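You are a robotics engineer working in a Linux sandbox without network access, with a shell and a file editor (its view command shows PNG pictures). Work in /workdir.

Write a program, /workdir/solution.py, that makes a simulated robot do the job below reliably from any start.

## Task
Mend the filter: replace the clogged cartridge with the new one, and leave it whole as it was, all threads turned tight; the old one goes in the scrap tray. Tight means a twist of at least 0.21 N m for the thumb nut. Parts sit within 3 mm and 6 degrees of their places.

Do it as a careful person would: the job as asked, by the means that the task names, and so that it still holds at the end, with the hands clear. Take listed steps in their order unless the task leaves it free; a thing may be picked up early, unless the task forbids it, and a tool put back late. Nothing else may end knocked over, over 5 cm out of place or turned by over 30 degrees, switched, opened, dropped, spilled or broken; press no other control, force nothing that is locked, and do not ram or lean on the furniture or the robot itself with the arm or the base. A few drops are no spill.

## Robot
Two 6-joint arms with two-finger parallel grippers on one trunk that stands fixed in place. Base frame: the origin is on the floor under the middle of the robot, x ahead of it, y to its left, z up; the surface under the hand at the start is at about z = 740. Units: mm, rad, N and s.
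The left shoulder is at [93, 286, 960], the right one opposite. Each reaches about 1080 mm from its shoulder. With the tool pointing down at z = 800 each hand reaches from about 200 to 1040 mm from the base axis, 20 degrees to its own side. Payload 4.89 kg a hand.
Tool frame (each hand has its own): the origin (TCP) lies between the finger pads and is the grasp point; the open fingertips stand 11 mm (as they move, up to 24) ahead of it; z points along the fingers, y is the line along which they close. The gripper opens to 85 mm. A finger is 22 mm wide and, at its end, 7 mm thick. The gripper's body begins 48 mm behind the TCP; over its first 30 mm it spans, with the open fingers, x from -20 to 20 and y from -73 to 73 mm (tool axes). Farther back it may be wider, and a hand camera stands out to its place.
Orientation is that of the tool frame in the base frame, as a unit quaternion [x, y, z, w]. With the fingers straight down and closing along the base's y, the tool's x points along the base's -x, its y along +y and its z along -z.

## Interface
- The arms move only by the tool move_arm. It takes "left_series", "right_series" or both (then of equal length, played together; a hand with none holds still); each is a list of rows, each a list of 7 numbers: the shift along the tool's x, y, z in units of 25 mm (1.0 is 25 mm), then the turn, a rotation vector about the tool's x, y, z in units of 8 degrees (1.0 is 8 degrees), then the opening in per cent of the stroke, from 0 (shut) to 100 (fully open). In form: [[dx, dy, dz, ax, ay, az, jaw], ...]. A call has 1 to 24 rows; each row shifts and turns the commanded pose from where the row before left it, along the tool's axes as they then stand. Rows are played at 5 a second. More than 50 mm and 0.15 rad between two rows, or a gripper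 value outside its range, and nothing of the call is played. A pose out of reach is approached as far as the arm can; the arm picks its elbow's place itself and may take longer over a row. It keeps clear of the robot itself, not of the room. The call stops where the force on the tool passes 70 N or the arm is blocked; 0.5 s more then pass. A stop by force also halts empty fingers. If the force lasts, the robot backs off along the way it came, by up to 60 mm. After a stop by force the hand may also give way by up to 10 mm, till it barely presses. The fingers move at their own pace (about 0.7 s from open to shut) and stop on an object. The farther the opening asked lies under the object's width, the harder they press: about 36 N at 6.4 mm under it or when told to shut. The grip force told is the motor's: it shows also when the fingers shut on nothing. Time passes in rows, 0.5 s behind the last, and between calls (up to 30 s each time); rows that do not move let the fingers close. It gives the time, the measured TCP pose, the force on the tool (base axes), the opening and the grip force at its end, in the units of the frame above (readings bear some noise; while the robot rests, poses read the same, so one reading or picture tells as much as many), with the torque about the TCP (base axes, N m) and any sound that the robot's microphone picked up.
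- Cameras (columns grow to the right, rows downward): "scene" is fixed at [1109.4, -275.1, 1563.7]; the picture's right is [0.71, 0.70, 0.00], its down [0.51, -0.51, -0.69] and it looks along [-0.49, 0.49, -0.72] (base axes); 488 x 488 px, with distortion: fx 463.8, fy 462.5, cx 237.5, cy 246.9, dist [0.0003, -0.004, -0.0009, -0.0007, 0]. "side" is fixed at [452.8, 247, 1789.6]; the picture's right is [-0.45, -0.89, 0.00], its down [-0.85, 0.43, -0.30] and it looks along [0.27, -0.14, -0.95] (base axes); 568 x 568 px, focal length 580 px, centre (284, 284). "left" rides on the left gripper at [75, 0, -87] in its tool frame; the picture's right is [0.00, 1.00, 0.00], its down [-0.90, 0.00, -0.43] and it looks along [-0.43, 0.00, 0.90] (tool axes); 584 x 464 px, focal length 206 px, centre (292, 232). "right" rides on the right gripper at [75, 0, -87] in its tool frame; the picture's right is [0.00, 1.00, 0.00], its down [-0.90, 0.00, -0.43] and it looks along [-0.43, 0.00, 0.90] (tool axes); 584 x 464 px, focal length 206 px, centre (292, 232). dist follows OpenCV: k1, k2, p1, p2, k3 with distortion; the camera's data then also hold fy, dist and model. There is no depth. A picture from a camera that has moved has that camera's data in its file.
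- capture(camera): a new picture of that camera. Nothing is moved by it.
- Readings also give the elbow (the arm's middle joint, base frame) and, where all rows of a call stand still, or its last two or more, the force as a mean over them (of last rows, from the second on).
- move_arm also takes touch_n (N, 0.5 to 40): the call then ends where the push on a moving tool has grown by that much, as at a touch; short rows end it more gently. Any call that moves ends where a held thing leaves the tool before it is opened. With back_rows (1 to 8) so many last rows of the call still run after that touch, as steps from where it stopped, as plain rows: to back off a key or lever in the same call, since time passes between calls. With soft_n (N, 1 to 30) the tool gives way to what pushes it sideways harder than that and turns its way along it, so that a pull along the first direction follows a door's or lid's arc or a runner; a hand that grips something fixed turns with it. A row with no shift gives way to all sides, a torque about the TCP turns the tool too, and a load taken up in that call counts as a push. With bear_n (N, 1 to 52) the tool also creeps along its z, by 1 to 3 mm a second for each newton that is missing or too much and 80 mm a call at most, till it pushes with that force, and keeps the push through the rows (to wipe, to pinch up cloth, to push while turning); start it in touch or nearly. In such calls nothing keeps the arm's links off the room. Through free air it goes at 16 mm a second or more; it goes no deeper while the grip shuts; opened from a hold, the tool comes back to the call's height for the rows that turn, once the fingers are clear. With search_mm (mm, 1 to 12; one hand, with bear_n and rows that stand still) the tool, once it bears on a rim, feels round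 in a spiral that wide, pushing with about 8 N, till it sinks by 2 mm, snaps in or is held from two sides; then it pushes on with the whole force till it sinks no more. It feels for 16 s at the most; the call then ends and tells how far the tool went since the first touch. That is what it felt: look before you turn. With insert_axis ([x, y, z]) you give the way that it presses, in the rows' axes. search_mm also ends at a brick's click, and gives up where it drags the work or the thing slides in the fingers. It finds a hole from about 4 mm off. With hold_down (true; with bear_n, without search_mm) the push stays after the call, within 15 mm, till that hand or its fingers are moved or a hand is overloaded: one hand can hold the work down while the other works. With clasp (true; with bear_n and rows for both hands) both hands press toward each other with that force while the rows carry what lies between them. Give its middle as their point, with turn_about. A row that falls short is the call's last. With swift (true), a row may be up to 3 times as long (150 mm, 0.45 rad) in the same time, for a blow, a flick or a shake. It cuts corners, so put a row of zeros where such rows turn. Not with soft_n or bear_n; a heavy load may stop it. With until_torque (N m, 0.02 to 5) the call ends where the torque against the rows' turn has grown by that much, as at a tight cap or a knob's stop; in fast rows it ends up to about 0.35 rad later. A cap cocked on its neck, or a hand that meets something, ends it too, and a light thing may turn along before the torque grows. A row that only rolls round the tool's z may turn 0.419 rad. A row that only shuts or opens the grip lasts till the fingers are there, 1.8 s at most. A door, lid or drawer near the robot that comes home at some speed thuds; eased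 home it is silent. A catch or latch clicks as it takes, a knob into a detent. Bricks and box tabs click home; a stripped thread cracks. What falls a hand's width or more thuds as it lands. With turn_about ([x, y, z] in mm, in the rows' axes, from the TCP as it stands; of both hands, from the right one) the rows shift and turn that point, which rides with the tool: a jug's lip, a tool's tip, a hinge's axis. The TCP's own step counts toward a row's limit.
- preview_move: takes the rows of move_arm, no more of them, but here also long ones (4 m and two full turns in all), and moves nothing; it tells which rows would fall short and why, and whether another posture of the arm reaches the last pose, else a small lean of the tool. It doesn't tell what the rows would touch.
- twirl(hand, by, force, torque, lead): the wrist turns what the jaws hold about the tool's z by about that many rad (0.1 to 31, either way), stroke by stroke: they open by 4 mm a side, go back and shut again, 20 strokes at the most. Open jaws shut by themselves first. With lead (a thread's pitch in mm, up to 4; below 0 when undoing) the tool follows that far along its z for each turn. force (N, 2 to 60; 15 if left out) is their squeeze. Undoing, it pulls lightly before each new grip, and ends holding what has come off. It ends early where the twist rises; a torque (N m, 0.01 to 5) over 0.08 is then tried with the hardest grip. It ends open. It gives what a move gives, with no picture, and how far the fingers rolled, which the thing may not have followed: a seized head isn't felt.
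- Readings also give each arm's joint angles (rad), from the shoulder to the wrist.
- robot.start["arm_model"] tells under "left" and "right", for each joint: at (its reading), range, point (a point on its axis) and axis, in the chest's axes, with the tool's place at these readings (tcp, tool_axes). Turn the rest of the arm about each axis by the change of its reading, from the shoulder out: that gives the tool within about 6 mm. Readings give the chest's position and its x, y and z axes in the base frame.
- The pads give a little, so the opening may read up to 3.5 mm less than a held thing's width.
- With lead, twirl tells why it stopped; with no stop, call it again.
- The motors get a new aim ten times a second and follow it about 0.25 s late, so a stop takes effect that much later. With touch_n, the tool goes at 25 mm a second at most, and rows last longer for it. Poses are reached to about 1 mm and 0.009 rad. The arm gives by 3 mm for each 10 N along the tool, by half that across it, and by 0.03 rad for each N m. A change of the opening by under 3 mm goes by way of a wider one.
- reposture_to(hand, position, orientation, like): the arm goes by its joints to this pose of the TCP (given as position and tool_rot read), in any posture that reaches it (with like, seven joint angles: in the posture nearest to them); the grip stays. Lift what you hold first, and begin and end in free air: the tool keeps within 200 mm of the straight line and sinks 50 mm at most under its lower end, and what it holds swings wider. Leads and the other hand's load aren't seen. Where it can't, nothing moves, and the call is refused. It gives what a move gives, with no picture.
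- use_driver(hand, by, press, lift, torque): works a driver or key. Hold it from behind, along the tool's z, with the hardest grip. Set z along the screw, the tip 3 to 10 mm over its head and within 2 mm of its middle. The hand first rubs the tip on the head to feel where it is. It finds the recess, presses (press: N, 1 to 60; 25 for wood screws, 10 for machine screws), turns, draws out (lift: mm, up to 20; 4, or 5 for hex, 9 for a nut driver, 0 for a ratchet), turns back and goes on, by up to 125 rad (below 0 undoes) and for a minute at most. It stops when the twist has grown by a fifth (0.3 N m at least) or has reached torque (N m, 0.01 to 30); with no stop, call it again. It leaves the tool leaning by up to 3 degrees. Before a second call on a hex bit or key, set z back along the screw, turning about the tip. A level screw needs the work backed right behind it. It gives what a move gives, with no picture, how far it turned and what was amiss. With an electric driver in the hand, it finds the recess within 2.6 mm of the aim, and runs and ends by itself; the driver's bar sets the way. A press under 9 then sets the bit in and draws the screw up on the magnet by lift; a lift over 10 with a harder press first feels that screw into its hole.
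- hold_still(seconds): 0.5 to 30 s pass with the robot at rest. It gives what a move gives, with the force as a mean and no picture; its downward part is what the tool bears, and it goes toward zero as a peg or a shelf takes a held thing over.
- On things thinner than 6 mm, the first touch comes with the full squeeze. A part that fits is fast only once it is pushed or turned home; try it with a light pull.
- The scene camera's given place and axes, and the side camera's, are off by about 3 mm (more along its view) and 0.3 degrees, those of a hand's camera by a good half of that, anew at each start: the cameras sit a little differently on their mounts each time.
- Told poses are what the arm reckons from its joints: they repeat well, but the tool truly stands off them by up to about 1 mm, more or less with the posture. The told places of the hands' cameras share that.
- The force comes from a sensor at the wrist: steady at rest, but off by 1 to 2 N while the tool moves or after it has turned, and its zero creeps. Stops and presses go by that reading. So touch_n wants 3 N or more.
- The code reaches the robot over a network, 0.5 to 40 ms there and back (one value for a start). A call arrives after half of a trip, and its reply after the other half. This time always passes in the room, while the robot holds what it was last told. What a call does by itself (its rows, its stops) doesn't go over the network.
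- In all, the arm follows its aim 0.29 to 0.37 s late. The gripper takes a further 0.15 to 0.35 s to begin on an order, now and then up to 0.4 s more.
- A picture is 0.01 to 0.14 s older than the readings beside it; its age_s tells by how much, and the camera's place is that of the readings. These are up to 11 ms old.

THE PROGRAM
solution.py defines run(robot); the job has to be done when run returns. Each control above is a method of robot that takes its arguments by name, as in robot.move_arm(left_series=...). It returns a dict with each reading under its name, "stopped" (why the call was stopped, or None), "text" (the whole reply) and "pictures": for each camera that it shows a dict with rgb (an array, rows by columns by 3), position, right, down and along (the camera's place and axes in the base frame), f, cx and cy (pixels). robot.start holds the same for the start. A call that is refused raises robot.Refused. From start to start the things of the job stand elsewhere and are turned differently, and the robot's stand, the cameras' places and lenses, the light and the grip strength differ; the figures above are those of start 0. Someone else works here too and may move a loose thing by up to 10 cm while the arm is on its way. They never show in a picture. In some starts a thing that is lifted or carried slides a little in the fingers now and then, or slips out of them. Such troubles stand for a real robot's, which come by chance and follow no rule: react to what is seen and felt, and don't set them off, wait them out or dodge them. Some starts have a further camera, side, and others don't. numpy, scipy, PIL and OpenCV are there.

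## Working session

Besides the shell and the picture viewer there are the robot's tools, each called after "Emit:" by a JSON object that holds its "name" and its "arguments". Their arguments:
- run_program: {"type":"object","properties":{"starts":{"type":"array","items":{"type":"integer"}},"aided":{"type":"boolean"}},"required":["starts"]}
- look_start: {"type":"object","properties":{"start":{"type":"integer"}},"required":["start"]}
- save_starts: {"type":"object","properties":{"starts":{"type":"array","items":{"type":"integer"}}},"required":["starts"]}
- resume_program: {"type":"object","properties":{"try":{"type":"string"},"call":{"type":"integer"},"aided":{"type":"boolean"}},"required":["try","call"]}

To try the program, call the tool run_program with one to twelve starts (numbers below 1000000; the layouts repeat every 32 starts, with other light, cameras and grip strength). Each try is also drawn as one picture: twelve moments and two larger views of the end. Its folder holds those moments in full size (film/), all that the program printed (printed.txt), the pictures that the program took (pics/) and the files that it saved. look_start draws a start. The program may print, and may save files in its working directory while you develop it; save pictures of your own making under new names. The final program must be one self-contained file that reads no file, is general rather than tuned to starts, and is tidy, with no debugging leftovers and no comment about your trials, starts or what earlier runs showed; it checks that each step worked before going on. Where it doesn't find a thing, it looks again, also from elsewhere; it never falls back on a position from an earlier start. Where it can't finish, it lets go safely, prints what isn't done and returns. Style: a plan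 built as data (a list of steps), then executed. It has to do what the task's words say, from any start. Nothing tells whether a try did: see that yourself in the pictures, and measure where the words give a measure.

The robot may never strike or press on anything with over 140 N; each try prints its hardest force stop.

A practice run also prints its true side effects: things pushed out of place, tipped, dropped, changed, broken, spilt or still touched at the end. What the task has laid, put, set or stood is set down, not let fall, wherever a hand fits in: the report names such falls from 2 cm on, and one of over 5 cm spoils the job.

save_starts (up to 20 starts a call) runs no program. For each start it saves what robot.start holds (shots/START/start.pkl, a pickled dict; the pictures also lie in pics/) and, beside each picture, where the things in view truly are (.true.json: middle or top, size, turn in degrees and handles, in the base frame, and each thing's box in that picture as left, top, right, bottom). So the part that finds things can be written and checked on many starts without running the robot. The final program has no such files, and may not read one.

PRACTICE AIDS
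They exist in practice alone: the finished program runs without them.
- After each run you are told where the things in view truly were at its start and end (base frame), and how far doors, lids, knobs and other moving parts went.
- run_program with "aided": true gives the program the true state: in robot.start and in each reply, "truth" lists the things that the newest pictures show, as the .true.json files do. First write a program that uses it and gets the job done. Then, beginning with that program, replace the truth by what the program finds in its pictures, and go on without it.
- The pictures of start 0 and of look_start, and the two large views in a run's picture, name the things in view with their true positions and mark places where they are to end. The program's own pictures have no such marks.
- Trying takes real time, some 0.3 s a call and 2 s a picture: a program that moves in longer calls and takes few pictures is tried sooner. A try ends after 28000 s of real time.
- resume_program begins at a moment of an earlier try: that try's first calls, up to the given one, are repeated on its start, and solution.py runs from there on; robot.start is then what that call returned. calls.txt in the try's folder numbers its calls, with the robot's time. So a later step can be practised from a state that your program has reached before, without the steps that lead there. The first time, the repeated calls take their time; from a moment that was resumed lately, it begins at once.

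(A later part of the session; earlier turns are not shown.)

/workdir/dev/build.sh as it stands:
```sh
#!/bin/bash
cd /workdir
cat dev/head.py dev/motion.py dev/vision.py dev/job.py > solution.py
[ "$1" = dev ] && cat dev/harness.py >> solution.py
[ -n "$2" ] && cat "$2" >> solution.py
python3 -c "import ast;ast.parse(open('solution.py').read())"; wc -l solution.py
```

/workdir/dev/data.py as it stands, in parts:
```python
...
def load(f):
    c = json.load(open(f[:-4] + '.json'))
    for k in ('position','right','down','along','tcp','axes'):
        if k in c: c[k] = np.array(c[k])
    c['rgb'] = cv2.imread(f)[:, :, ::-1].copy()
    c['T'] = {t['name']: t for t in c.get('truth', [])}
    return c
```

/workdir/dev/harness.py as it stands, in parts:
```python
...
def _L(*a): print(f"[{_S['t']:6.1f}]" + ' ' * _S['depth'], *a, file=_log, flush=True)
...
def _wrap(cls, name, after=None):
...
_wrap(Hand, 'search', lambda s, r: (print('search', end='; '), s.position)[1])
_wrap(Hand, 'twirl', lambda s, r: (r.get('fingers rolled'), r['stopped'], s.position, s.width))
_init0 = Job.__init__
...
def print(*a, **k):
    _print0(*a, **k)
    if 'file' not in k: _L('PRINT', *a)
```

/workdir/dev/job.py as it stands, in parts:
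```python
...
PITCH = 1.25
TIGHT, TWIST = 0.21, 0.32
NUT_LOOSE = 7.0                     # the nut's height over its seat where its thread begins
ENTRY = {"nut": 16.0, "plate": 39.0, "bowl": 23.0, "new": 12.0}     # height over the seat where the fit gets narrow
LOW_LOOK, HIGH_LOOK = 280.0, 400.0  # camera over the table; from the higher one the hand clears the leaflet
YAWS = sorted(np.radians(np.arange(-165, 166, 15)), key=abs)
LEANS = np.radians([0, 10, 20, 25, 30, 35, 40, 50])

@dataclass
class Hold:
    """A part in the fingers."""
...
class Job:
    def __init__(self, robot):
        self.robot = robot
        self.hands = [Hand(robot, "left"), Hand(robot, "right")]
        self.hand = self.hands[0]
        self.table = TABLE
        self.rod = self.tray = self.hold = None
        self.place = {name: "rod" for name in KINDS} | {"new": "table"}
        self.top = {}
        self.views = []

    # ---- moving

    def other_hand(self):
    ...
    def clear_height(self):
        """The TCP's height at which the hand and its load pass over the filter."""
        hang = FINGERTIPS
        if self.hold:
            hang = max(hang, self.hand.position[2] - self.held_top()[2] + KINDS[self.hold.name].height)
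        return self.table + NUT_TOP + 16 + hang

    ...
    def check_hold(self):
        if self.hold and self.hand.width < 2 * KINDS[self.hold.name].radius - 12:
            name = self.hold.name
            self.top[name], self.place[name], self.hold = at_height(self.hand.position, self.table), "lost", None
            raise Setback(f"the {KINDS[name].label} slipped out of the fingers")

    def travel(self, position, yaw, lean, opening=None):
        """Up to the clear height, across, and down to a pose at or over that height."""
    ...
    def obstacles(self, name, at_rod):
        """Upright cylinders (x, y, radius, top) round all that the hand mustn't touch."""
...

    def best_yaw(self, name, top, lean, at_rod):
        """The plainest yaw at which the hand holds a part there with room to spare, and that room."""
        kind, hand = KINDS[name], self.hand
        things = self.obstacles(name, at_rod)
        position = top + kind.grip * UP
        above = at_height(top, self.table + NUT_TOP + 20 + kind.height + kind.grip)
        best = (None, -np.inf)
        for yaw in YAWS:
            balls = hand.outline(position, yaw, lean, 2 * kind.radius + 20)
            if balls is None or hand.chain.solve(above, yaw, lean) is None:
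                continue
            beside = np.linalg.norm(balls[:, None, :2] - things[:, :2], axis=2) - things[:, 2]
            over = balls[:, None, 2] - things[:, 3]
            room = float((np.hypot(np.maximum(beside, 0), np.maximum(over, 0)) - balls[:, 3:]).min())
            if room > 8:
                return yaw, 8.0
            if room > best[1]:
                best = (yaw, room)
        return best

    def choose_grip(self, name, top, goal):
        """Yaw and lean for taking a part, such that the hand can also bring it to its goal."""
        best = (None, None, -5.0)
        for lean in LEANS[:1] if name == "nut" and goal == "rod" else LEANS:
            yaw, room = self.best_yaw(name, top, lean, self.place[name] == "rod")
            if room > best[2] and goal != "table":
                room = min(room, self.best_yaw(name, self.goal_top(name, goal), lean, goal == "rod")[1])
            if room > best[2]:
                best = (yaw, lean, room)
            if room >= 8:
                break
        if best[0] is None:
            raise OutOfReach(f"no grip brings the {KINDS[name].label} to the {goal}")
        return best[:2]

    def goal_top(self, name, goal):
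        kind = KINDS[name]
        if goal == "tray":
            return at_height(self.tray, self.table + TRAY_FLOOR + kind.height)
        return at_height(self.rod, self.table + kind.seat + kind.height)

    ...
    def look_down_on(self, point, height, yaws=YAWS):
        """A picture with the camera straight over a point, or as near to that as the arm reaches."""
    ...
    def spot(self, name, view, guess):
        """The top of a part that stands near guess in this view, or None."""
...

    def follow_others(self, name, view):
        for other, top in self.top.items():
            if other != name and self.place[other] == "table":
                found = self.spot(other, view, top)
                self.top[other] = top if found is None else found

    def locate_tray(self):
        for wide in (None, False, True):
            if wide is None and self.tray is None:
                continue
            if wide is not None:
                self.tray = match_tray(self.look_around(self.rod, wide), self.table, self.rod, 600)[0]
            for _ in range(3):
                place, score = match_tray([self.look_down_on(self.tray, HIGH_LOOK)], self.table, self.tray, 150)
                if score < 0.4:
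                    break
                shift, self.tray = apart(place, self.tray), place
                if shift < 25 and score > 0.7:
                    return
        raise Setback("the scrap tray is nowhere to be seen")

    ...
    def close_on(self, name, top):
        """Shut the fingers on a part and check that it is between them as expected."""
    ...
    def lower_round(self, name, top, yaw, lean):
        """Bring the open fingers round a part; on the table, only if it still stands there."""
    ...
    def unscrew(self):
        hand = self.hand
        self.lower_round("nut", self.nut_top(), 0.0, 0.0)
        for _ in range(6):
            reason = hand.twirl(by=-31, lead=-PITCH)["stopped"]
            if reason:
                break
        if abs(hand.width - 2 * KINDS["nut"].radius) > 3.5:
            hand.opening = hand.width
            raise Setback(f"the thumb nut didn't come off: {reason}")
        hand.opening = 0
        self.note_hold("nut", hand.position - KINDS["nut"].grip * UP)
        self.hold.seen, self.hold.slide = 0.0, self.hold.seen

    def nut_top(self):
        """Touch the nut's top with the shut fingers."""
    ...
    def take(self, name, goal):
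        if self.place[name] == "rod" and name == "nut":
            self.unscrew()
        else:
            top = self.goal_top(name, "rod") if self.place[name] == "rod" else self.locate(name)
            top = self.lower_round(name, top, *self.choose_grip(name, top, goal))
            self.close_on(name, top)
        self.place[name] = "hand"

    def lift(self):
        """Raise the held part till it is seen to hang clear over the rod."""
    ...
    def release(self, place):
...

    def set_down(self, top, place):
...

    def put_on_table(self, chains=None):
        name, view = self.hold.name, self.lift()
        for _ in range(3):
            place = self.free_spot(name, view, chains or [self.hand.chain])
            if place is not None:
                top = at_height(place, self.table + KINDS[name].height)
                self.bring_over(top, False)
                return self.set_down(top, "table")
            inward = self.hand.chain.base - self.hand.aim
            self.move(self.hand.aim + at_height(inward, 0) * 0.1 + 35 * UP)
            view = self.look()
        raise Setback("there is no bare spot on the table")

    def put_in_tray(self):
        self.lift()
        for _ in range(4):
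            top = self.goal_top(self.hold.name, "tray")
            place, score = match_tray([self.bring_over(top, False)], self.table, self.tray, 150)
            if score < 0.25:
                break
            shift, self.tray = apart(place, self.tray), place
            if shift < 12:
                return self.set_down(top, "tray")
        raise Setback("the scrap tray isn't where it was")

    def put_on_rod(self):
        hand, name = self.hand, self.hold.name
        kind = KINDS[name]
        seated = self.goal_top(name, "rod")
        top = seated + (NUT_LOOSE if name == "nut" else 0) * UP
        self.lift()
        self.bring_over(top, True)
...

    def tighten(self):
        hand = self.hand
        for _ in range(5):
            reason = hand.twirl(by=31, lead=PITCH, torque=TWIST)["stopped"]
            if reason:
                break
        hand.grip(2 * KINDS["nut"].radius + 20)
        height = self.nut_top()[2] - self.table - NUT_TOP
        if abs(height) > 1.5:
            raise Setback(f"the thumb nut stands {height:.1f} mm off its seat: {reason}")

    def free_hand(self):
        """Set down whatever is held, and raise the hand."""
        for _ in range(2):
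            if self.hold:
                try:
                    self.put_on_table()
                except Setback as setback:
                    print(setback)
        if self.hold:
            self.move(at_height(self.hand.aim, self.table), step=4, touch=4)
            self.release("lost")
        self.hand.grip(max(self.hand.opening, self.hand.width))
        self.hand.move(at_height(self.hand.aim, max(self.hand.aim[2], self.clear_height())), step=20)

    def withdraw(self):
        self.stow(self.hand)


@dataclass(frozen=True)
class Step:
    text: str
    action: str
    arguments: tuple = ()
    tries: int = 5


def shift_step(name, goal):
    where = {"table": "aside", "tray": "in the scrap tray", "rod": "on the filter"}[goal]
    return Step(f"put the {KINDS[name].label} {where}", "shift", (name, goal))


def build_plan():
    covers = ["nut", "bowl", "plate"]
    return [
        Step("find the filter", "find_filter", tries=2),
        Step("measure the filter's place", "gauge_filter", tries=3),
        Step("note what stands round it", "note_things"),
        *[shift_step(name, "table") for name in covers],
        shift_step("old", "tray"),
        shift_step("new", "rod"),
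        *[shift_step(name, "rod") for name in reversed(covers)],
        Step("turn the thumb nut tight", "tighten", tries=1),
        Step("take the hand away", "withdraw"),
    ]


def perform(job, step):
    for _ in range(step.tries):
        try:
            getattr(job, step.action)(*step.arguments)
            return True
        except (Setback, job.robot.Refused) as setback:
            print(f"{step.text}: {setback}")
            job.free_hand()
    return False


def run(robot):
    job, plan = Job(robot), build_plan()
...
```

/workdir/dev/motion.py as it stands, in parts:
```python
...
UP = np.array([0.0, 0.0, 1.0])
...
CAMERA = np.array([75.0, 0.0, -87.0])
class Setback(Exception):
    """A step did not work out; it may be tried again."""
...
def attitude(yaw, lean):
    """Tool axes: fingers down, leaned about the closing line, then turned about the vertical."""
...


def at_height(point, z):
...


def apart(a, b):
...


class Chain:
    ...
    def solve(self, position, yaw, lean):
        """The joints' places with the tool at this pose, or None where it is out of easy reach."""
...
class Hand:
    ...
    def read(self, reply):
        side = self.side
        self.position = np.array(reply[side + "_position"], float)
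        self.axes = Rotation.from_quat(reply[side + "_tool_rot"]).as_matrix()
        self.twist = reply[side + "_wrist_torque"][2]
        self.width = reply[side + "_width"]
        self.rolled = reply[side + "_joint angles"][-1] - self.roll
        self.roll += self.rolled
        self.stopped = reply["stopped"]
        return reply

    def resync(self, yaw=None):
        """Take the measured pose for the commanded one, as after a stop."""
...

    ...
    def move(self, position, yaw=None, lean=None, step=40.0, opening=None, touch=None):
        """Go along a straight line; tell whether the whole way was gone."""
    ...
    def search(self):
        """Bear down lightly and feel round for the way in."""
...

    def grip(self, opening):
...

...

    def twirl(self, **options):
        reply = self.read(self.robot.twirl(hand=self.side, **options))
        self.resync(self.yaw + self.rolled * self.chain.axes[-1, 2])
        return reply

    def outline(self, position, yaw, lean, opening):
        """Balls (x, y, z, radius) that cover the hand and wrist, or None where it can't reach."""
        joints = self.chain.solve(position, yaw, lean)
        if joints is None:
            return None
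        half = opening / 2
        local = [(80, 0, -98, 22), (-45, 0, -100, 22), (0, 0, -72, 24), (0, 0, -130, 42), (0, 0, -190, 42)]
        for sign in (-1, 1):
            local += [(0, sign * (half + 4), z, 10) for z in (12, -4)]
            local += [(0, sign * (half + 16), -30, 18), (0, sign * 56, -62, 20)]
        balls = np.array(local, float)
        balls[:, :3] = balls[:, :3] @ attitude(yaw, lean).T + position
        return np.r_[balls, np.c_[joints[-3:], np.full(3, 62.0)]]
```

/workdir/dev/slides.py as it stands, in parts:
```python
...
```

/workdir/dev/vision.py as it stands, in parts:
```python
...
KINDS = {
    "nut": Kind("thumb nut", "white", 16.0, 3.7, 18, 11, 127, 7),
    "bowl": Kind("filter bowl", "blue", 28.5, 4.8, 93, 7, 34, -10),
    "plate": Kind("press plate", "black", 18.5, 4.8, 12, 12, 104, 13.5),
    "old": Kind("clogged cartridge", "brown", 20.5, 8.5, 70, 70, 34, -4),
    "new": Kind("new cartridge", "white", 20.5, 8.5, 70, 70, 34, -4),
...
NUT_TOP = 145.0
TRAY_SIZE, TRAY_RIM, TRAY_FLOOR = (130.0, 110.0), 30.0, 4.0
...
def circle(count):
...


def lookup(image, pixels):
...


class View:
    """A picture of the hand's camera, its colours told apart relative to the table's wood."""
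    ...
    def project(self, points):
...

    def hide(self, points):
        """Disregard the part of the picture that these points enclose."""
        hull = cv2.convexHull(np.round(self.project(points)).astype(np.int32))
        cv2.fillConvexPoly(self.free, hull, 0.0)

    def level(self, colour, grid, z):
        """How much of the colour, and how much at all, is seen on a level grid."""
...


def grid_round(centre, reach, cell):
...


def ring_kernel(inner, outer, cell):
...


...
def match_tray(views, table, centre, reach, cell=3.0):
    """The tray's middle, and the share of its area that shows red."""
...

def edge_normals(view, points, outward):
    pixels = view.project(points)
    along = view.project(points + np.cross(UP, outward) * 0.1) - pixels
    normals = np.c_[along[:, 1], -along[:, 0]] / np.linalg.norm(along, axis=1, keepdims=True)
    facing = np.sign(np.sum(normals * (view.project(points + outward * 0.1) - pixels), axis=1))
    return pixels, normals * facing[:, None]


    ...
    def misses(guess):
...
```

View /tmp/m.png

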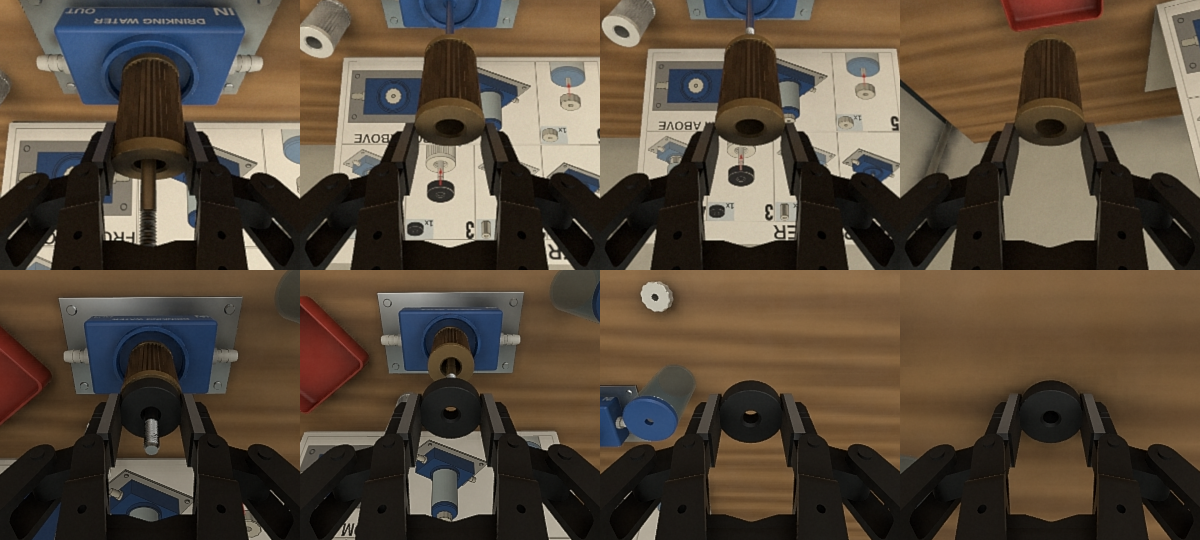

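```bash
cd /workdir; cp -r dev dev_bak1; python3 - <<'EOF'
j=open('dev/job.py').read()
def sub(a,b,cnt=1):
    global j
    assert j.count(a)>=1,a
    j=j.replace(a,b) if cnt==0 else j.replace(a,b,cnt)
def between(a,b,new):
    global j
    i=j.index(a); k=j.index(b,i); j=j[:i]+new+j[k:]
sub("TIGHT, TWIST = 0.21, 0.32\n","TWISTS = (0.35, 0.26)               # N m to tighten to; the second where the fingers don't bear the first\n")
sub("        self.views = []\n\n    # ---- moving","        self.views = []\n        self.misses = []        # (top, yaw) of grips that came to nothing\n\n    # ---- moving")
between("    def best_yaw(","    def choose_grip(",'''    def best_yaw(self, name, top, lean, at_rod):
        """The plainest yaw at which the hand holds and sees a part there with room to spare, and that room."""
        kind, hand = KINDS[name], self.hand
        things = self.obstacles(name, at_rod)
        position = top + kind.grip * UP
        above = at_height(top, self.table + NUT_TOP + 20 + kind.height + kind.grip)
        best = (None, -np.inf)
        for yaw in YAWS:
            balls = hand.outline(position, yaw, lean, 2 * kind.radius + 20)
            if balls is None or hand.chain.solve(above, yaw, lean) is None:
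                continue
            camera = position + attitude(yaw, lean) @ CAMERA
            sight = np.array([[*(top + share * (camera - top)), (1 - share) * kind.radius] for share in (0.3, 0.5, 0.7)])
            missed = any(apart(top, place) < 4 and abs(yaw - tried) < 0.7 for place, tried in self.misses)
            room = min(clearance(balls, things), 0.0 if missed else max(clearance(sight, things), 1.0))
            if room > ROOM:
                return yaw, ROOM
            if room > best[1]:
                best = (yaw, room)
        return best

''')
sub("            if room >= 8:\n","            if room >= ROOM:\n")
sub("YAWS = sorted","ROOM = 8.0                          # wanted between the hand and other things\nYAWS = sorted")
sub('''@dataclass
class Hold:''','''def clearance(balls, cylinders):
    """The least gap between balls (x, y, z, radius) and upright cylinders (x, y, radius, top)."""
    beside = np.linalg.norm(balls[:, None, :2] - cylinders[:, :2], axis=2) - cylinders[:, 2]
    over = balls[:, None, 2] - cylinders[:, 3]
    return float((np.hypot(np.maximum(beside, 0), np.maximum(over, 0)) - balls[:, 3:]).min())


@dataclass
class Hold:''')
between("    def follow_others(","    def locate_tray(",'''    def follow_others(self, name, view):
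        """Keep up with the other parts whose places show in this view."""
        for other, top in self.top.items():
            if other != name and self.place[other] == "table" and view.shows(top + (KINDS[other].radius + 8) * circle(12)):
                found = self.spot(other, view, top)
                self.top[other] = top if found is None else found

''')
sub('''                place, score = match_tray([self.look_down_on(self.tray, HIGH_LOOK)], self.table, self.tray, 150)
                if score < 0.4:
                    break
                shift, self.tray = apart(place, self.tray), place
                if shift < 25 and score > 0.7:
                    return
''','''                view = self.look_down_on(self.tray, HIGH_LOOK)
                place, score = match_tray([view], self.table, self.tray, 150)
                if score < 0.35:
                    break
                shift, self.tray = apart(place, self.tray), place
                if shift < 25 and score > 0.5:
                    return view
''')
sub('''    def locate_tray(self):
''','''    def locate_tray(self):
        """Find the tray, and give a picture from over it."""
''')
sub('''            top = self.lower_round(name, top, *self.choose_grip(name, top, goal))
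            self.close_on(name, top)
''','''            yaw, lean = self.choose_grip(name, top, goal)
            self.misses.append((top, yaw))
            self.close_on(name, self.lower_round(name, top, yaw, lean))
            self.misses = []
''')
sub('''            if shift < 12:
                return self.set_down(top, "tray")
        raise Setback("the scrap tray isn't where it was")
''','''            if shift < 12:
                self.set_down(top, "tray")
                return self.check_tray(name)
        raise Setback("the scrap tray isn't where it was")

    def check_tray(self, name):
        if not tray_is_filled(self.locate_tray(), self.table, self.tray):
            self.place[name] = "lost"
            raise Setback(f"the {KINDS[name].label} doesn't show in the scrap tray")
''')
sub('''        self.lift()
        for _ in range(4):
            top = self.goal_top(self.hold.name, "tray")
''','''        name = self.hold.name
        self.lift()
        for _ in range(4):
            top = self.goal_top(name, "tray")
''')
sub('''        for _ in range(6):
            reason = hand.twirl(by=-31, lead=-PITCH)["stopped"]
            if reason:
                break
''','''        reason = hand.twirl(by=-31, lead=-PITCH)
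''')
between("    def tighten(","    def free_hand(",'''    def tighten(self):
        """Turn the nut, which stands between the fingers, till it is tight, and feel that it is down on the bowl."""
        hand = self.hand
        tight = any("torque asked for" in hand.twirl(by=31, lead=PITCH, torque=twist) for twist in TWISTS)
        hand.grip(2 * KINDS["nut"].radius + 20)
        height = self.nut_top()[2] - self.table - NUT_TOP
        if abs(height) > 1.5:
            raise Setback(f"the thumb nut stands {height:.1f} mm off its seat")
        if not tight:
            raise Setback("the thumb nut doesn't take the twist")

''')
between("    def free_hand(","    def withdraw(",'''    def free_hand(self):
        """Set down whatever is held, and raise the hand."""
        hand = self.hand
        for _ in range(2):
            if self.hold:
                attempt("set down what is held", self.put_on_table)
        if self.hold:
            hand.move(at_height(hand.aim, self.table), step=4, touch=4)
            self.release("lost")
        if hand.opening < hand.width - 1:
            hand.grip(hand.width + 16)
        hand.move(at_height(hand.aim, max(hand.aim[2], self.clear_height())), step=20)

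''')
sub('''def clearance(''','''def attempt(text, action, *arguments):
    """Do something and tell whether it worked; if not, print why."""
    try:
        action(*arguments)
        return True
    except Exception as trouble:
        print(f"{text}: {trouble}")
        return False


def clearance(''')
i=j.index("@dataclass(frozen=True)\nclass Step")
j=j[:i]+'''@dataclass(frozen=True)
class Step:
    text: str
    action: str             # a method of Job
    arguments: tuple = ()
    tries: int = 6
    remedy: tuple = ()      # steps that go before another try


def shift_step(name, goal):
    where = {"table": "aside", "tray": "in the scrap tray", "rod": "on the filter"}[goal]
    return Step(f"put the {KINDS[name].label} {where}", "shift", (name, goal))


def take_off(*names):
    return [shift_step(name, "table") for name in names]


def put_on(*names):
    return [shift_step(name, "rod") for name in names]


def build_plan():
    reseat = (*take_off("nut", "bowl"), *put_on("bowl", "nut"))
    return [
        Step("find the filter", "find_filter", tries=2),
        Step("measure the filter's place", "gauge_filter", tries=3),
        Step("note what stands round it", "note_things"),
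        *take_off("nut", "bowl", "plate"),
        shift_step("old", "tray"),
        *put_on("new", "plate", "bowl", "nut"),
        Step("turn the thumb nut tight", "tighten", tries=3, remedy=reseat),
    ]


def perform(job, step):
    for count in range(step.tries):
        if count and not all(perform(job, remedy) for remedy in step.remedy):
            return False
        if attempt(step.text, getattr(job, step.action), *step.arguments):
            return True
        attempt("free the hand", job.free_hand)
    return False


def run(robot):
    job, plan = Job(robot), build_plan()
    while plan and perform(job, plan[0]):
        plan.pop(0)
    attempt("take the hand away", job.withdraw)
    print("Not done: " + "; ".join(step.text for step in plan) if plan else "The filter is mended.")
'''
open('dev/job.py','w').write(j)

j=open('dev/motion.py').read()
between("    def twirl(","    def outline(",'''    def twirl(self, **options):
        """Turn a nut stroke by stroke till that ends by itself; tell why it ended."""
        for _ in range(5):
            self.read(self.robot.twirl(hand=self.side, **options))
            self.resync(self.yaw + self.rolled * self.chain.axes[-1, 2])
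            if self.stopped:
                return self.stopped
        return "it turns on and on"

''')
sub('''        self.twist = reply[side + "_wrist_torque"][2]\n''','')
open('dev/motion.py','w').write(j)

j=open('dev/vision.py').read()
sub('''    def hide(self, points):''','''    def shows(self, points):
        return bool(lookup(self.free, self.project(points)[None]).min() > 0.5)

    def hide(self, points):''')
sub('''def edge_normals(''','''def tray_is_filled(view, table, tray, cell=2.0):
    """Whether something hides a good part of the tray's floor."""
    grid = grid_round(tray, 50, cell)
    red, seen = view.level("red", grid, table + TRAY_RIM)
    floor = ring_kernel(0, 48, cell)
    return float(np.sum(floor * (seen - red))) > 0.1


def edge_normals(''')
open('dev/vision.py','w').write(j)

j=open('dev/harness.py').read()
sub("_wrap(Hand, 'twirl', lambda s, r: (r.get('fingers rolled'), r['stopped'], s.position, s.width))","_wrap(Hand, 'twirl', lambda s, r: (r, s.position, s.width))")
j+='''
def attempt(text, action, *arguments):
    try:
        action(*arguments); return True
    except Exception as trouble:
        print(f"{text}: {trouble}")
        if not isinstance(trouble, Setback): print(_tb.format_exc()[-600:])
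        return False
_tif = tray_is_filled
def tray_is_filled(view, table, tray, cell=2.0):
    red, seen = view.level("red", grid_round(tray, 50, cell), table + TRAY_RIM)
    _L('tray filled', round(float(np.sum(ring_kernel(0, 48, cell) * (seen - red))), 2)); return _tif(view, table, tray, cell)
'''
open('dev/harness.py','w').write(j)
EOF
dev/build.sh dev; cat dev/data.py; python3 - <<'EOF'
import sys,glob,json,re; sys.path.insert(0,'/workdir/dev')
import numpy as np, cv2
src=''.join(open(f'/workdir/dev/{n}.py').read() for n in('head','motion','vision','job')); exec(src)
for d in sorted(glob.glob('/workdir/runs/013*')):
    L=open(d+'/log.txt').read().split('\n'); i=[k for k,l in enumerate(L) if 'locate_tray' in l][0]
    v=re.search(r'v\d+',L[i-1])[0]; c=json.load(open(f'{d}/{v}.json')); c['rgb']=cv2.imread(f'{d}/{v}.png')[:,:,::-1]
    view=View(c,c['width'],np.array(c['mount'])); tray=np.array([float(x) for x in re.search(r'-> \[(.*)\]',L[i])[1].split()])
    red,seen=view.level('red',grid_round(tray,50,2.),770); print(d[-8:],match_tray([view],740,tray,150),round(float(np.sum(ring_kernel(0,48,2.)*(seen-red))),3))
EOF
```

```text
1167 solution.py
import json, glob, numpy as np, cv2
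NAMES = {'nut':'thumb nut','bowl':'filter bowl','plate':'press plate','old':'clogged cartridge','new':'new cartridge'}
def load(f):
    c = json.load(open(f[:-4] + '.json'))
    for k in ('position','right','down','along','tcp','axes'):
        if k in c: c[k] = np.array(c[k])
    c['rgb'] = cv2.imread(f)[:, :, ::-1].copy()
    c['T'] = {t['name']: t for t in c.get('truth', [])}
    return c
_start11 (array([606.7,  -6.2]), 0.8931101560592651) 0.015
_start13 (array([684.2, -71.6]), 0.9536145329475403) 0.0
_start14 (array([647.8,  34.2]), 0.9114438891410828) 0.013
_start15 (array([787.9, -99.1]), 0.9165241718292236) 0.008
_start16 (array([889.6, -94. ]), 0.9243516325950623) 0.001
_start21 (array([ 845.1, -162. ]), 0.9493609070777893) 0.001
3_start4 (array([908.8, -98.9]), 0.9697943925857544) 0.0
3_start5 (array([796.9, -69.8]), 0.7107336521148682) 0.114
3_start6 (array([744., -31.]), 0.8579208850860596) 0.037
3_start7 (array([ 754. , -166.7]), 0.805477499961853) 0.065
3_start8 (array([ 729.8, -171.2]), 0.7243619561195374) 0.094
3_start9 (array([774.7, -79.1]), 0.8265355825424194) 0.051
```

Emit:
{"name": "run_program", "arguments": {"starts": [6,32,33,34,35,42,44,49,50,51,52,53], "aided": true}}

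```text
start 6: the program ran to its end; ended at 803 s after 305 calls; force stops 0; side effects: none; picture: runs/015_start6/film.png
truly, at the start (base frame, mm): new cartridge middle [901.0, 121.0, 775.0], turned 173.0 degrees; press plate middle [810.0, 200.0, 850.0], turned -90.0 degrees; filter bowl middle [810.0, 200.0, 820.0], turned -90.0 degrees; thumb nut middle [810.0, 200.0, 876.0], turned -90.0 degrees; clogged cartridge middle [810.0, 200.0, 809.0], turned -90.0 degrees; scrap top [743.0, -30.0, 744.0], turned -61.0 degrees; scrap tray middle [743.0, -30.0, 755.0], turned -61.0 degrees
truly, at the end (base frame, mm): new cartridge middle [810.0, 200.0, 809.0], turned 174.0 degrees; press plate middle [810.0, 199.0, 850.0], turned -90.0 degrees; filter bowl middle [809.0, 200.0, 820.0], turned -90.0 degrees; thumb nut middle [810.0, 200.0, 876.0], turned -123.0 degrees; clogged cartridge middle [744.0, -32.0, 779.0], turned -90.0 degrees; scrap top [743.0, -30.0, 744.0], turned -61.0 degrees
put the clogged cartridge in the scrap tray: the scrap tray is nowhere to be seen
search; The filter is mended.

start 32: the program ran to its end; ended at 805 s after 296 calls; force stops 0; side effects: none; picture: runs/015_start32/film.png
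truly, at the start (base frame, mm): new cartridge middle [730.0, 32.0, 775.0], turned 153.0 degrees; press plate middle [810.0, 200.0, 850.0], turned -90.0 degrees; filter bowl middle [810.0, 200.0, 820.0], turned -90.0 degrees; thumb nut middle [810.0, 200.0, 876.0], turned -90.0 degrees; clogged cartridge middle [810.0, 200.0, 809.0], turned -90.0 degrees; scrap top [621.0, 23.0, 744.0], turned -89.0 degrees; scrap tray middle [621.0, 23.0, 755.0], turned -89.0 degrees
truly, at the end (base frame, mm): new cartridge middle [810.0, 201.0, 809.0], turned 152.0 degrees; press plate middle [809.0, 200.0, 850.0], turned -90.0 degrees; filter bowl middle [810.0, 200.0, 820.0], turned -90.0 degrees; thumb nut middle [810.0, 200.0, 876.0], turned -120.0 degrees; clogged cartridge middle [621.0, 23.0, 779.0], turned -90.0 degrees; scrap top [621.0, 23.0, 744.0], turned -89.0 degrees
put the press plate on the filter: the press plate has slid too far in the fingers
search; The filter is mended.

start 33: the program ran to its end; ended at 918 s after 385 calls; force stops 0; side effects: none; picture: runs/015_start33/film.png
truly, at the start (base frame, mm): new cartridge middle [776.0, -47.0, 775.0], turned 153.0 degrees; filter bowl middle [760.0, 100.0, 820.0], turned -90.0 degrees; thumb nut middle [760.0, 100.0, 876.0], turned -90.0 degrees; clogged cartridge middle [760.0, 100.0, 809.0], turned -90.0 degrees; scrap top [657.0, -268.0, 744.0], turned -111.0 degrees; scrap tray middle [657.0, -268.0, 755.0], turned -111.0 degrees
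truly, at the end (base frame, mm): new cartridge middle [760.0, 100.0, 809.0], turned 150.0 degrees; press plate middle [759.0, 100.0, 850.0], turned -90.0 degrees; filter bowl middle [760.0, 100.0, 820.0], turned -89.0 degrees; thumb nut middle [760.0, 100.0, 876.0], turned -119.0 degrees; clogged cartridge middle [660.0, -268.0, 779.0], turned -90.0 degrees; scrap top [657.0, -268.0, 744.0], turned -111.0 degrees
put the clogged cartridge in the scrap tray: the scrap tray is nowhere to be seen
put the new cartridge on the filter: the new cartridge slipped out of the fingers
put the new cartridge on the filter: the new cartridge has slid too far in the fingers
put the filter bowl on the filter: the filter bowl slipped out of the fingers
put the filter bowl on the filter: the filter bowl slipped out of the fingers
The filter is mended.

start 34: the program ran to its end; ended at 740 s after 258 calls; force stops 0; side effects: none; picture: runs/015_start34/film.png
truly, at the start (base frame, mm): new cartridge middle [833.0, 41.0, 775.0], turned -167.0 degrees; press plate middle [810.0, 250.0, 850.0], turned -90.0 degrees; filter bowl middle [810.0, 250.0, 820.0], turned -90.0 degrees; thumb nut middle [810.0, 250.0, 876.0], turned -90.0 degrees; clogged cartridge middle [810.0, 250.0, 809.0], turned -90.0 degrees; scrap top [705.0, 89.0, 744.0], turned 170.0 degrees
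truly, at the end (base frame, mm): new cartridge middle [810.0, 250.0, 809.0], turned -167.0 degrees; press plate middle [810.0, 250.0, 850.0], turned -90.0 degrees; filter bowl middle [809.0, 250.0, 820.0], turned -90.0 degrees; thumb nut middle [810.0, 250.0, 876.0], turned -120.0 degrees; clogged cartridge middle [705.0, 88.0, 779.0], turned -90.0 degrees; scrap top [705.0, 89.0, 744.0], turned 170.0 degrees
search; The filter is mended.

start 35: the program ran to its end; ended at 887 s after 357 calls; force stops 0; side effects: none; picture: runs/015_start35/film.png
truly, at the start (base frame, mm): new cartridge middle [644.0, 321.0, 775.0], turned 54.0 degrees; press plate middle [760.0, 250.0, 850.0], turned -90.0 degrees; filter bowl middle [760.0, 250.0, 820.0], turned -90.0 degrees; thumb nut middle [760.0, 250.0, 876.0], turned -90.0 degrees; clogged cartridge middle [760.0, 250.0, 809.0], turned -90.0 degrees; scrap top [737.0, -19.0, 744.0], turned -145.0 degrees; scrap tray middle [737.0, -19.0, 755.0], turned -145.0 degrees
truly, at the end (base frame, mm): new cartridge middle [760.0, 250.0, 809.0], turned 55.0 degrees; press plate middle [759.0, 251.0, 850.0], turned -70.0 degrees; filter bowl middle [759.0, 250.0, 820.0], turned -90.0 degrees; thumb nut middle [760.0, 250.0, 876.0], turned -119.0 degrees; clogged cartridge middle [739.0, -20.0, 779.0], turned -90.0 degrees; scrap top [737.0, -19.0, 744.0], turned -145.0 degrees
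put the press plate on the filter: the press plate isn't where it was
search; put the thumb nut on the filter: the thumb nut has slid too far in the fingers
set down what is held: the thumb nut didn't come to stand on the table
set down what is held: the thumb nut didn't come to stand on the table
search; The filter is mended.

start 42: the program ran to its end; ended at 948 s after 539 calls; force stops 0; side effects: none; picture: runs/015_start42/film.png
truly, at the start (base frame, mm): new cartridge middle [778.0, -5.0, 775.0], turned 23.0 degrees; press plate middle [810.0, 150.0, 850.0], turned -90.0 degrees; filter bowl middle [810.0, 150.0, 820.0], turned -90.0 degrees; thumb nut middle [810.0, 150.0, 876.0], turned -90.0 degrees; clogged cartridge middle [810.0, 150.0, 809.0], turned -90.0 degrees; scrap top [648.0, 22.0, 744.0], turned -134.0 degrees
truly, at the end (base frame, mm): new cartridge middle [810.0, 150.0, 809.0], turned 23.0 degrees; press plate middle [810.0, 150.0, 850.0], turned -90.0 degrees; filter bowl middle [750.0, 352.0, 769.0], turned 180.0 degrees; thumb nut middle [630.0, 300.0, 749.0], turned -90.0 degrees; clogged cartridge middle [648.0, 22.0, 779.0], turned -90.0 degrees; scrap top [648.0, 22.0, 744.0], turned -134.0 degrees
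put the press plate aside: the press plate didn't come to stand on the table
set down what is held: the press plate didn't come to stand on the table
set down what is held: the press plate didn't come to stand on the table
put the clogged cartridge in the scrap tray: the scrap tray is nowhere to be seen
put the filter bowl on the filter: the filter bowl slipped out of the fingers
put the filter bowl on the filter: the filter bowl is nowhere to be seen
put the filter bowl on the filter: the filter bowl is nowhere to be seen
put the filter bowl on the filter: the filter bowl is nowhere to be seen
put the filter bowl on the filter: the filter bowl is nowhere to be seen
put the filter bowl on the filter: the filter bowl is nowhere to be seen
Not done: put the filter bowl on the filter; put the thumb nut on the filter; turn the thumb nut tight

start 44: the program ran to its end; ended at 796 s after 288 calls; force stops 0; side effects: none; picture: runs/015_start44/film.png
truly, at the start (base frame, mm): new cartridge middle [695.0, 188.0, 775.0], turned -73.0 degrees; press plate middle [810.0, 250.0, 850.0], turned -90.0 degrees; filter bowl middle [810.0, 250.0, 820.0], turned -90.0 degrees; thumb nut middle [810.0, 250.0, 876.0], turned -90.0 degrees; clogged cartridge middle [810.0, 250.0, 809.0], turned -90.0 degrees; scrap top [679.0, -60.0, 744.0], turned -119.0 degrees; scrap tray middle [679.0, -60.0, 755.0], turned -119.0 degrees
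truly, at the end (base frame, mm): new cartridge middle [810.0, 250.0, 809.0], turned -73.0 degrees; press plate middle [810.0, 250.0, 850.0], turned -90.0 degrees; filter bowl middle [809.0, 250.0, 820.0], turned -90.0 degrees; thumb nut middle [810.0, 250.0, 876.0], turned -119.0 degrees; clogged cartridge middle [677.0, -62.0, 779.0], turned -90.0 degrees; scrap top [679.0, -60.0, 744.0], turned -119.0 degrees
put the clogged cartridge in the scrap tray: the scrap tray is nowhere to be seen
The filter is mended.

start 49: the program ran to its end; ended at 739 s after 253 calls; force stops 0; side effects: none; picture: runs/015_start49/film.png
truly, at the start (base frame, mm): new cartridge middle [857.0, 94.0, 775.0], turned 152.0 degrees; press plate middle [760.0, 200.0, 850.0], turned -90.0 degrees; filter bowl middle [760.0, 200.0, 820.0], turned -90.0 degrees; thumb nut middle [760.0, 200.0, 876.0], turned -90.0 degrees; clogged cartridge middle [760.0, 200.0, 809.0], turned -90.0 degrees; scrap top [617.0, 60.0, 744.0], turned 65.0 degrees
truly, at the end (base frame, mm): new cartridge middle [760.0, 200.0, 809.0], turned 151.0 degrees; press plate middle [760.0, 200.0, 850.0], turned -90.0 degrees; filter bowl middle [761.0, 200.0, 820.0], turned -90.0 degrees; thumb nut middle [760.0, 200.0, 876.0], turned -118.0 degrees; clogged cartridge middle [615.0, 60.0, 779.0], turned -90.0 degrees; scrap top [617.0, 60.0, 744.0], turned 65.0 degrees
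The filter is mended.

start 50: the program ran to its end; ended at 829 s after 334 calls; force stops 0; side effects: none; picture: runs/015_start50/film.png
truly, at the start (base frame, mm): new cartridge middle [645.0, 93.0, 775.0], turned 124.0 degrees; press plate middle [760.0, 250.0, 850.0], turned -90.0 degrees; filter bowl middle [760.0, 250.0, 820.0], turned -90.0 degrees; thumb nut middle [760.0, 250.0, 876.0], turned -90.0 degrees; clogged cartridge middle [760.0, 250.0, 809.0], turned -90.0 degrees; scrap top [709.0, -106.0, 744.0], turned -61.0 degrees
truly, at the end (base frame, mm): new cartridge middle [760.0, 250.0, 809.0], turned 124.0 degrees; press plate middle [759.0, 250.0, 850.0], turned -90.0 degrees; filter bowl middle [760.0, 251.0, 820.0], turned -90.0 degrees; thumb nut middle [760.0, 250.0, 876.0], turned -119.0 degrees; clogged cartridge middle [709.0, -107.0, 779.0], turned -90.0 degrees; scrap top [709.0, -106.0, 744.0], turned -61.0 degrees
put the clogged cartridge in the scrap tray: the scrap tray is nowhere to be seen
put the press plate on the filter: the press plate has slid too far in the fingers
The filter is mended.

start 51: the program ran to its end; ended at 815 s after 317 calls; force stops 0; side effects: none; picture: runs/015_start51/film.png
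truly, at the start (base frame, mm): new cartridge middle [808.0, 9.0, 775.0], turned 97.0 degrees; press plate middle [810.0, 200.0, 850.0], turned -90.0 degrees; filter bowl middle [810.0, 200.0, 820.0], turned -90.0 degrees; thumb nut middle [810.0, 200.0, 876.0], turned -90.0 degrees; clogged cartridge middle [810.0, 200.0, 809.0], turned -90.0 degrees; scrap top [759.0, -158.0, 744.0], turned -115.0 degrees
truly, at the end (base frame, mm): new cartridge middle [810.0, 200.0, 809.0], turned 97.0 degrees; press plate middle [811.0, 200.0, 850.0], turned -90.0 degrees; filter bowl middle [811.0, 200.0, 820.0], turned -90.0 degrees; thumb nut middle [810.0, 200.0, 876.0], turned -118.0 degrees; clogged cartridge middle [760.0, -159.0, 779.0], turned -90.0 degrees; scrap top [759.0, -158.0, 744.0], turned -115.0 degrees
put the clogged cartridge in the scrap tray: the scrap tray is nowhere to be seen
search; search; The filter is mended.

start 52: the program ran to its end; ended at 763 s after 291 calls; force stops 0; side effects: none; picture: runs/015_start52/film.png
truly, at the start (base frame, mm): new cartridge middle [690.0, 114.0, 775.0], turned -84.0 degrees; press plate middle [610.0, 100.0, 850.0], turned -90.0 degrees; filter bowl middle [610.0, 100.0, 820.0], turned -90.0 degrees; thumb nut middle [610.0, 100.0, 876.0], turned -90.0 degrees; clogged cartridge middle [610.0, 100.0, 809.0], turned -90.0 degrees; scrap top [477.0, -174.0, 744.0], turned -46.0 degrees; scrap tray middle [477.0, -174.0, 755.0], turned -46.0 degrees
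truly, at the end (base frame, mm): new cartridge middle [610.0, 100.0, 809.0], turned -69.0 degrees; press plate middle [610.0, 100.0, 850.0], turned -90.0 degrees; filter bowl middle [610.0, 100.0, 820.0], turned -90.0 degrees; thumb nut middle [610.0, 100.0, 876.0], turned -119.0 degrees; clogged cartridge middle [478.0, -176.0, 779.0], turned -90.0 degrees; scrap top [477.0, -174.0, 744.0], turned -46.0 degrees
put the clogged cartridge in the scrap tray: the scrap tray is nowhere to be seen
The filter is mended.

start 53: the program ran to its end; ended at 764 s after 278 calls; force stops 0; side effects: none; picture: runs/015_start53/film.png
truly, at the start (base frame, mm): new cartridge middle [846.0, -9.0, 775.0], turned 125.0 degrees; filter bowl middle [810.0, 150.0, 820.0], turned -90.0 degrees; thumb nut middle [810.0, 150.0, 876.0], turned -90.0 degrees; clogged cartridge middle [810.0, 150.0, 809.0], turned -90.0 degrees; scrap top [844.0, -162.0, 744.0], turned -95.0 degrees
truly, at the end (base frame, mm): new cartridge middle [810.0, 150.0, 809.0], turned 125.0 degrees; press plate middle [810.0, 151.0, 850.0], turned -90.0 degrees; filter bowl middle [810.0, 151.0, 820.0], turned -90.0 degrees; thumb nut middle [810.0, 150.0, 876.0], turned -117.0 degrees; clogged cartridge middle [845.0, -161.0, 779.0], turned -105.0 degrees; scrap top [844.0, -162.0, 744.0], turned -95.0 degrees
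put the new cartridge on the filter: the new cartridge isn't where it was
The filter is mended.
```

```bash
cd /workdir; python3 dev/slides.py 015; grep -h "tray filled" runs/015*/log.txt | awk '{printf "%s ", $NF}'
```

```text
015_start32 old@405.5 0.0->3.0 tilt0; plate@479.3 1.0->-3.5 tilt0
015_start33 bowl@324.2 -0.5->2.0 tilt0; old@398.4 0.5->4.5 tilt2; new@513.0 -0.2->18.8 tilt1
015_start34 
015_start35 nut@301.3 -0.5->-4.2 tilt0; [ 498.6]  TRUE moved press plate [610. 480. 746.] [668. 484. 746.] tilt 0; nut@610.9 1.0->-5.0 tilt0
015_start42 plate@356.8 0.5->-1.8 tilt0; plate@361.2 -1.8->-6.0 tilt0
015_start44 
015_start49 
015_start50 plate@343.7 0.5->-3.0 tilt0; plate@519.3 0.5->-4.0 tilt0
015_start51 
015_start52 
015_start53 [ 424.9]  TRUE moved new cartridge [846.  -9. 775.] [755.   6. 775.] tilt 0
015_start6 
0.37 0.4 0.45 0.28 0.33 
```

```bash
cd /workdir; echo S33; sed -n '/shift old tray/,/shift bowl rod/p' runs/015_start33/log.txt | grep -v "spot \|choose" | cut -c1-140 | head -60; echo S42; sed -n '/shift plate rod/,$p' runs/015_start42/log.txt | cut -c1-140 | head -14
```

```text
S33
[ 469.8] shift old tray  -> None
[ 473.7]  look v045 l [840.5  -9.1 932.7] [30.  0.] 
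[ 481.4]  look v046 l [776.  -47.4 847.7] [0. 0.] 
[ 487.0]  look v047 l [776.1 -47.  806.1] [0. 0.] new w40.5 slide -0.5 err [ 0.2 -1.   0.2] tilt 0
[ 490.4]  stopped: stopped in row 14 (left hand): the held thing left the tool; the commanded pose is now the measured one [776.8 -47.  919.
[ 490.4] PRINT put the new cartridge on the filter: the new cartridge slipped out of the fingers
[ 494.1]  look v048 l [840.9  -9.3 932.9] [30.  0.] 
[ 501.7]  look v049 l [778.3 -45.2 848.4] [0. 0.] 
[ 507.8]  look v050 l [778.8 -44.9 805.6] [0. 0.] new w40.5 slide -0.2 err [-0.2 -0.9 -0. ] tilt 0
[ 513.0]  look v051 l [779.1 -45.1 966.7] [0. 0.] new w40.5 slide 18.8 err [ 0.1 -1.1 -0.9] tilt 1
[ 515.3]  look v052 l [778.5 -44.6 985.7] [0. 0.] new w40.5 slide 18.8 err [ 0.5 -0.6 -0.9] tilt 1
[ 517.9]  look v053 l [759.6  99.8 985.7] [0. 0.] new w40.5 slide 19.0 err [ 0.6 -1.2 -1.2] tilt 1
[ 517.9] PRINT put the new cartridge on the filter: the new cartridge has slid too far in the fingers
[ 519.1] look v054 l [759.6  99.8 985.6] [0. 0.] new w40.5 slide 19.0 err [ 0.6 -1.2 -1.3] tilt 1
[ 522.4] look v055 l [780.2 339.8 985.7] [0. 0.] new w40.5 slide 19.2 err [ 0.2 -1.2 -1.4] tilt 1
[ 532.1]  look v056 l [780.7 339.9 824.3] [0. 0.] new w40.5 slide 18.2 err [ 0.7 -1.1  0.2] tilt 1
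[ 532.1] sink [779.8 339.8 809.7]  -> 0.45007546221802386
[ 535.6] release table  -> None
[ 539.3]  look v057 l [855.7 339.4 932.3] [0. 0.] 
[ 547.0]  look v058 l [779.7 340.8 847.8] [0. 0.] 
[ 552.6]  look v059 l [780.  340.9 806. ] [0. 0.] new w40.0 slide -0.5 err [ 0.1 -0.1  0.2] tilt 0
[ 557.8]  look v060 l [780.2 340.8 967. ] [0. 0.] new w40.0 slide 0.8 err [ 0.3 -0.2 -1.1] tilt 0
[ 562.0]  look v061 l [759.9 101.  967.3] [0. 0.] new w40.0 slide 0.2 err [ 0.  -0.  -0.3] tilt 0
[ 574.2]   look v062 l [760.3  99.7 839.9] [-0. -0.] new w40.0 slide 0.5 err [ 0.4 -0.3 -0.9] tilt 0
[ 574.2]  sink [759.8  99.8 843.7]  -> -0.6010232832513793
[ 578.2]  release rod  -> None
[ 578.2] shift new rod  -> None
[ 581.4]  look v063 l [702.7 358.8 932.5] [0. 0.] 
[ 591.4]  look v064 l [630.1 359.2 789.2] [0. 0.] 
[ 598.3]  look v065 l [630.  359.7 765.3] [0. 0.] plate w36.7 slide 0.8 err [ 0.1 -0.4 -1. ] tilt 0
[ 603.6]  look v066 l [630.2 360.  927. ] [0. 0.] plate w36.7 slide 1.0 err [ 1.3 -0.1 -1.6] tilt 0
[ 607.0]  look v067 l [761.3 100.7 928.1] [0. 0.] plate w36.7 slide -0.2 err [ 0.4 -0.4 -0.3] tilt 0
[ 616.0]   look v068 l [759.7  99.8 869.2] [ 0. -0.] plate w36.7 slide 0.5 err [ 0.8 -0.3 -0.9] tilt 0
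[ 616.0]  sink [759.8  99.8 855.7]  -> -0.6000588526394495
[ 618.8]  release rod  -> None
[ 618.8] shift plate rod  -> None
[ 621.3]  look v069 l [774.6 249.8 933.3] [0. 0.] 
[ 628.0]  look v070 l [699.4 250.5 871. ] [0. 0.] 
[ 633.7]  look v071 l [700.4 250.6 822.7] [0. 0.] bowl w56.8 slide 0.2 err [-0.9 -0.4 -1. ] tilt 0
[ 636.0]  stopped: stopped in row 8 (left hand): the held thing left the tool; the commanded pose is now the measured one [700.  250.7 880.4
[ 636.0] PRINT put the filter bowl on the filter: the filter bowl slipped out of the fingers
[ 640.1]  look v072 l [774.7 250.6 932.7] [0. 0.] 
[ 646.8]  look v073 l [700.8 250.8 871. ] [0. 0.] 
[ 652.7]  look v074 l [700.4 251.3 822.7] [0. 0.] bowl w56.8 slide 0.0 err [-0.9 -0.7 -0.8] tilt 0
[ 655.2]  stopped: stopped in row 10 (left hand): the held thing left the tool; the commanded pose is now the measured one [700.8 251.4 895.
[ 655.2] PRINT put the filter bowl on the filter: the filter bowl slipped out of the fingers
[ 658.5]  look v075 l [775.3 251.4 932.7] [0. 0.] 
[ 660.5]  look v076 l [774.2 238.9 932.9] [0. 0.] 
[ 667.3]  look v077 l [700.8 239.  871.1] [0. 0.] 
[ 674.1]  look v078 l [700.2 238.7 822.9] [0. 0.] bowl w56.8 slide 0.5 err [-0.1 -0.3 -1.3] tilt 0
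[ 679.4]  look v079 l [699.5 238.8 983.6] [0. 0.] bowl w56.8 slide -0.2 err [ 0.2 -0.2  0.2] tilt 0
[ 682.1]  look v080 l [759.6  99.8 983.4] [0. 0.] bowl w56.8 slide -0.5 err [-0.7 -0.2  0.2] tilt 0
[ 691.3]   look v081 l [760.4  99.6 856.9] [0. 0.] bowl w56.8 slide 0.2 err [ 0.1 -0.4 -1. ] tilt 0
[ 691.3]  sink [759.8  99.8 866.7]  -> -0.24999999667136308
[ 694.2]  release rod  -> None
[ 694.2] shift bowl rod  -> None
S42
[ 629.3] shift plate rod  -> None
[ 631.8]  look v075 l [825.1 299.9 932.3] [0. 0.] 
[ 631.8]  spot bowl [750.7 300.6 832.5]  -> [750.6 300.8 832.5] err [-0.4  0.8 -1. ] tilt 0
[ 631.8]  choose_grip bowl [750.6 300.8 832.5] rod  -> [0. 0.]
[ 638.6]  look v076 l [750.7 300.4 871. ] [0. 0.] 
[ 644.5]  look v077 l [750.8 300.6 822.5] [0. 0.] bowl w56.8 slide 0.2 err [-0.3 -0.4 -1.2] tilt 0
[ 647.3]  stopped: stopped in row 11 (left hand): the held thing left the tool; the commanded pose is now the measured one [750.7 300.8 903.
[ 647.3] PRINT put the filter bowl on the filter: the filter bowl slipped out of the fingers
[ 650.7]  look v078 l [825.7 300.5 932.5] [0. 0.] 
[ 650.7]  spot bowl [750.7 300.8 739.5]  -> [794.5 217.1 832.5] err [  44.5 -134.9   17. ] tilt 90
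[ 653.1]  look v079 l [868.9 216.7 932.6] [0. 0.] 
[ 653.1]  spot bowl [794.5 217.1 832.5]  -> None
[ 655.8]  look v080 l [ 824.9  300.9 1053.1] [0. 0.] 
[ 655.8]  spot bowl [750.7 300.8 739.5]  -> None
```

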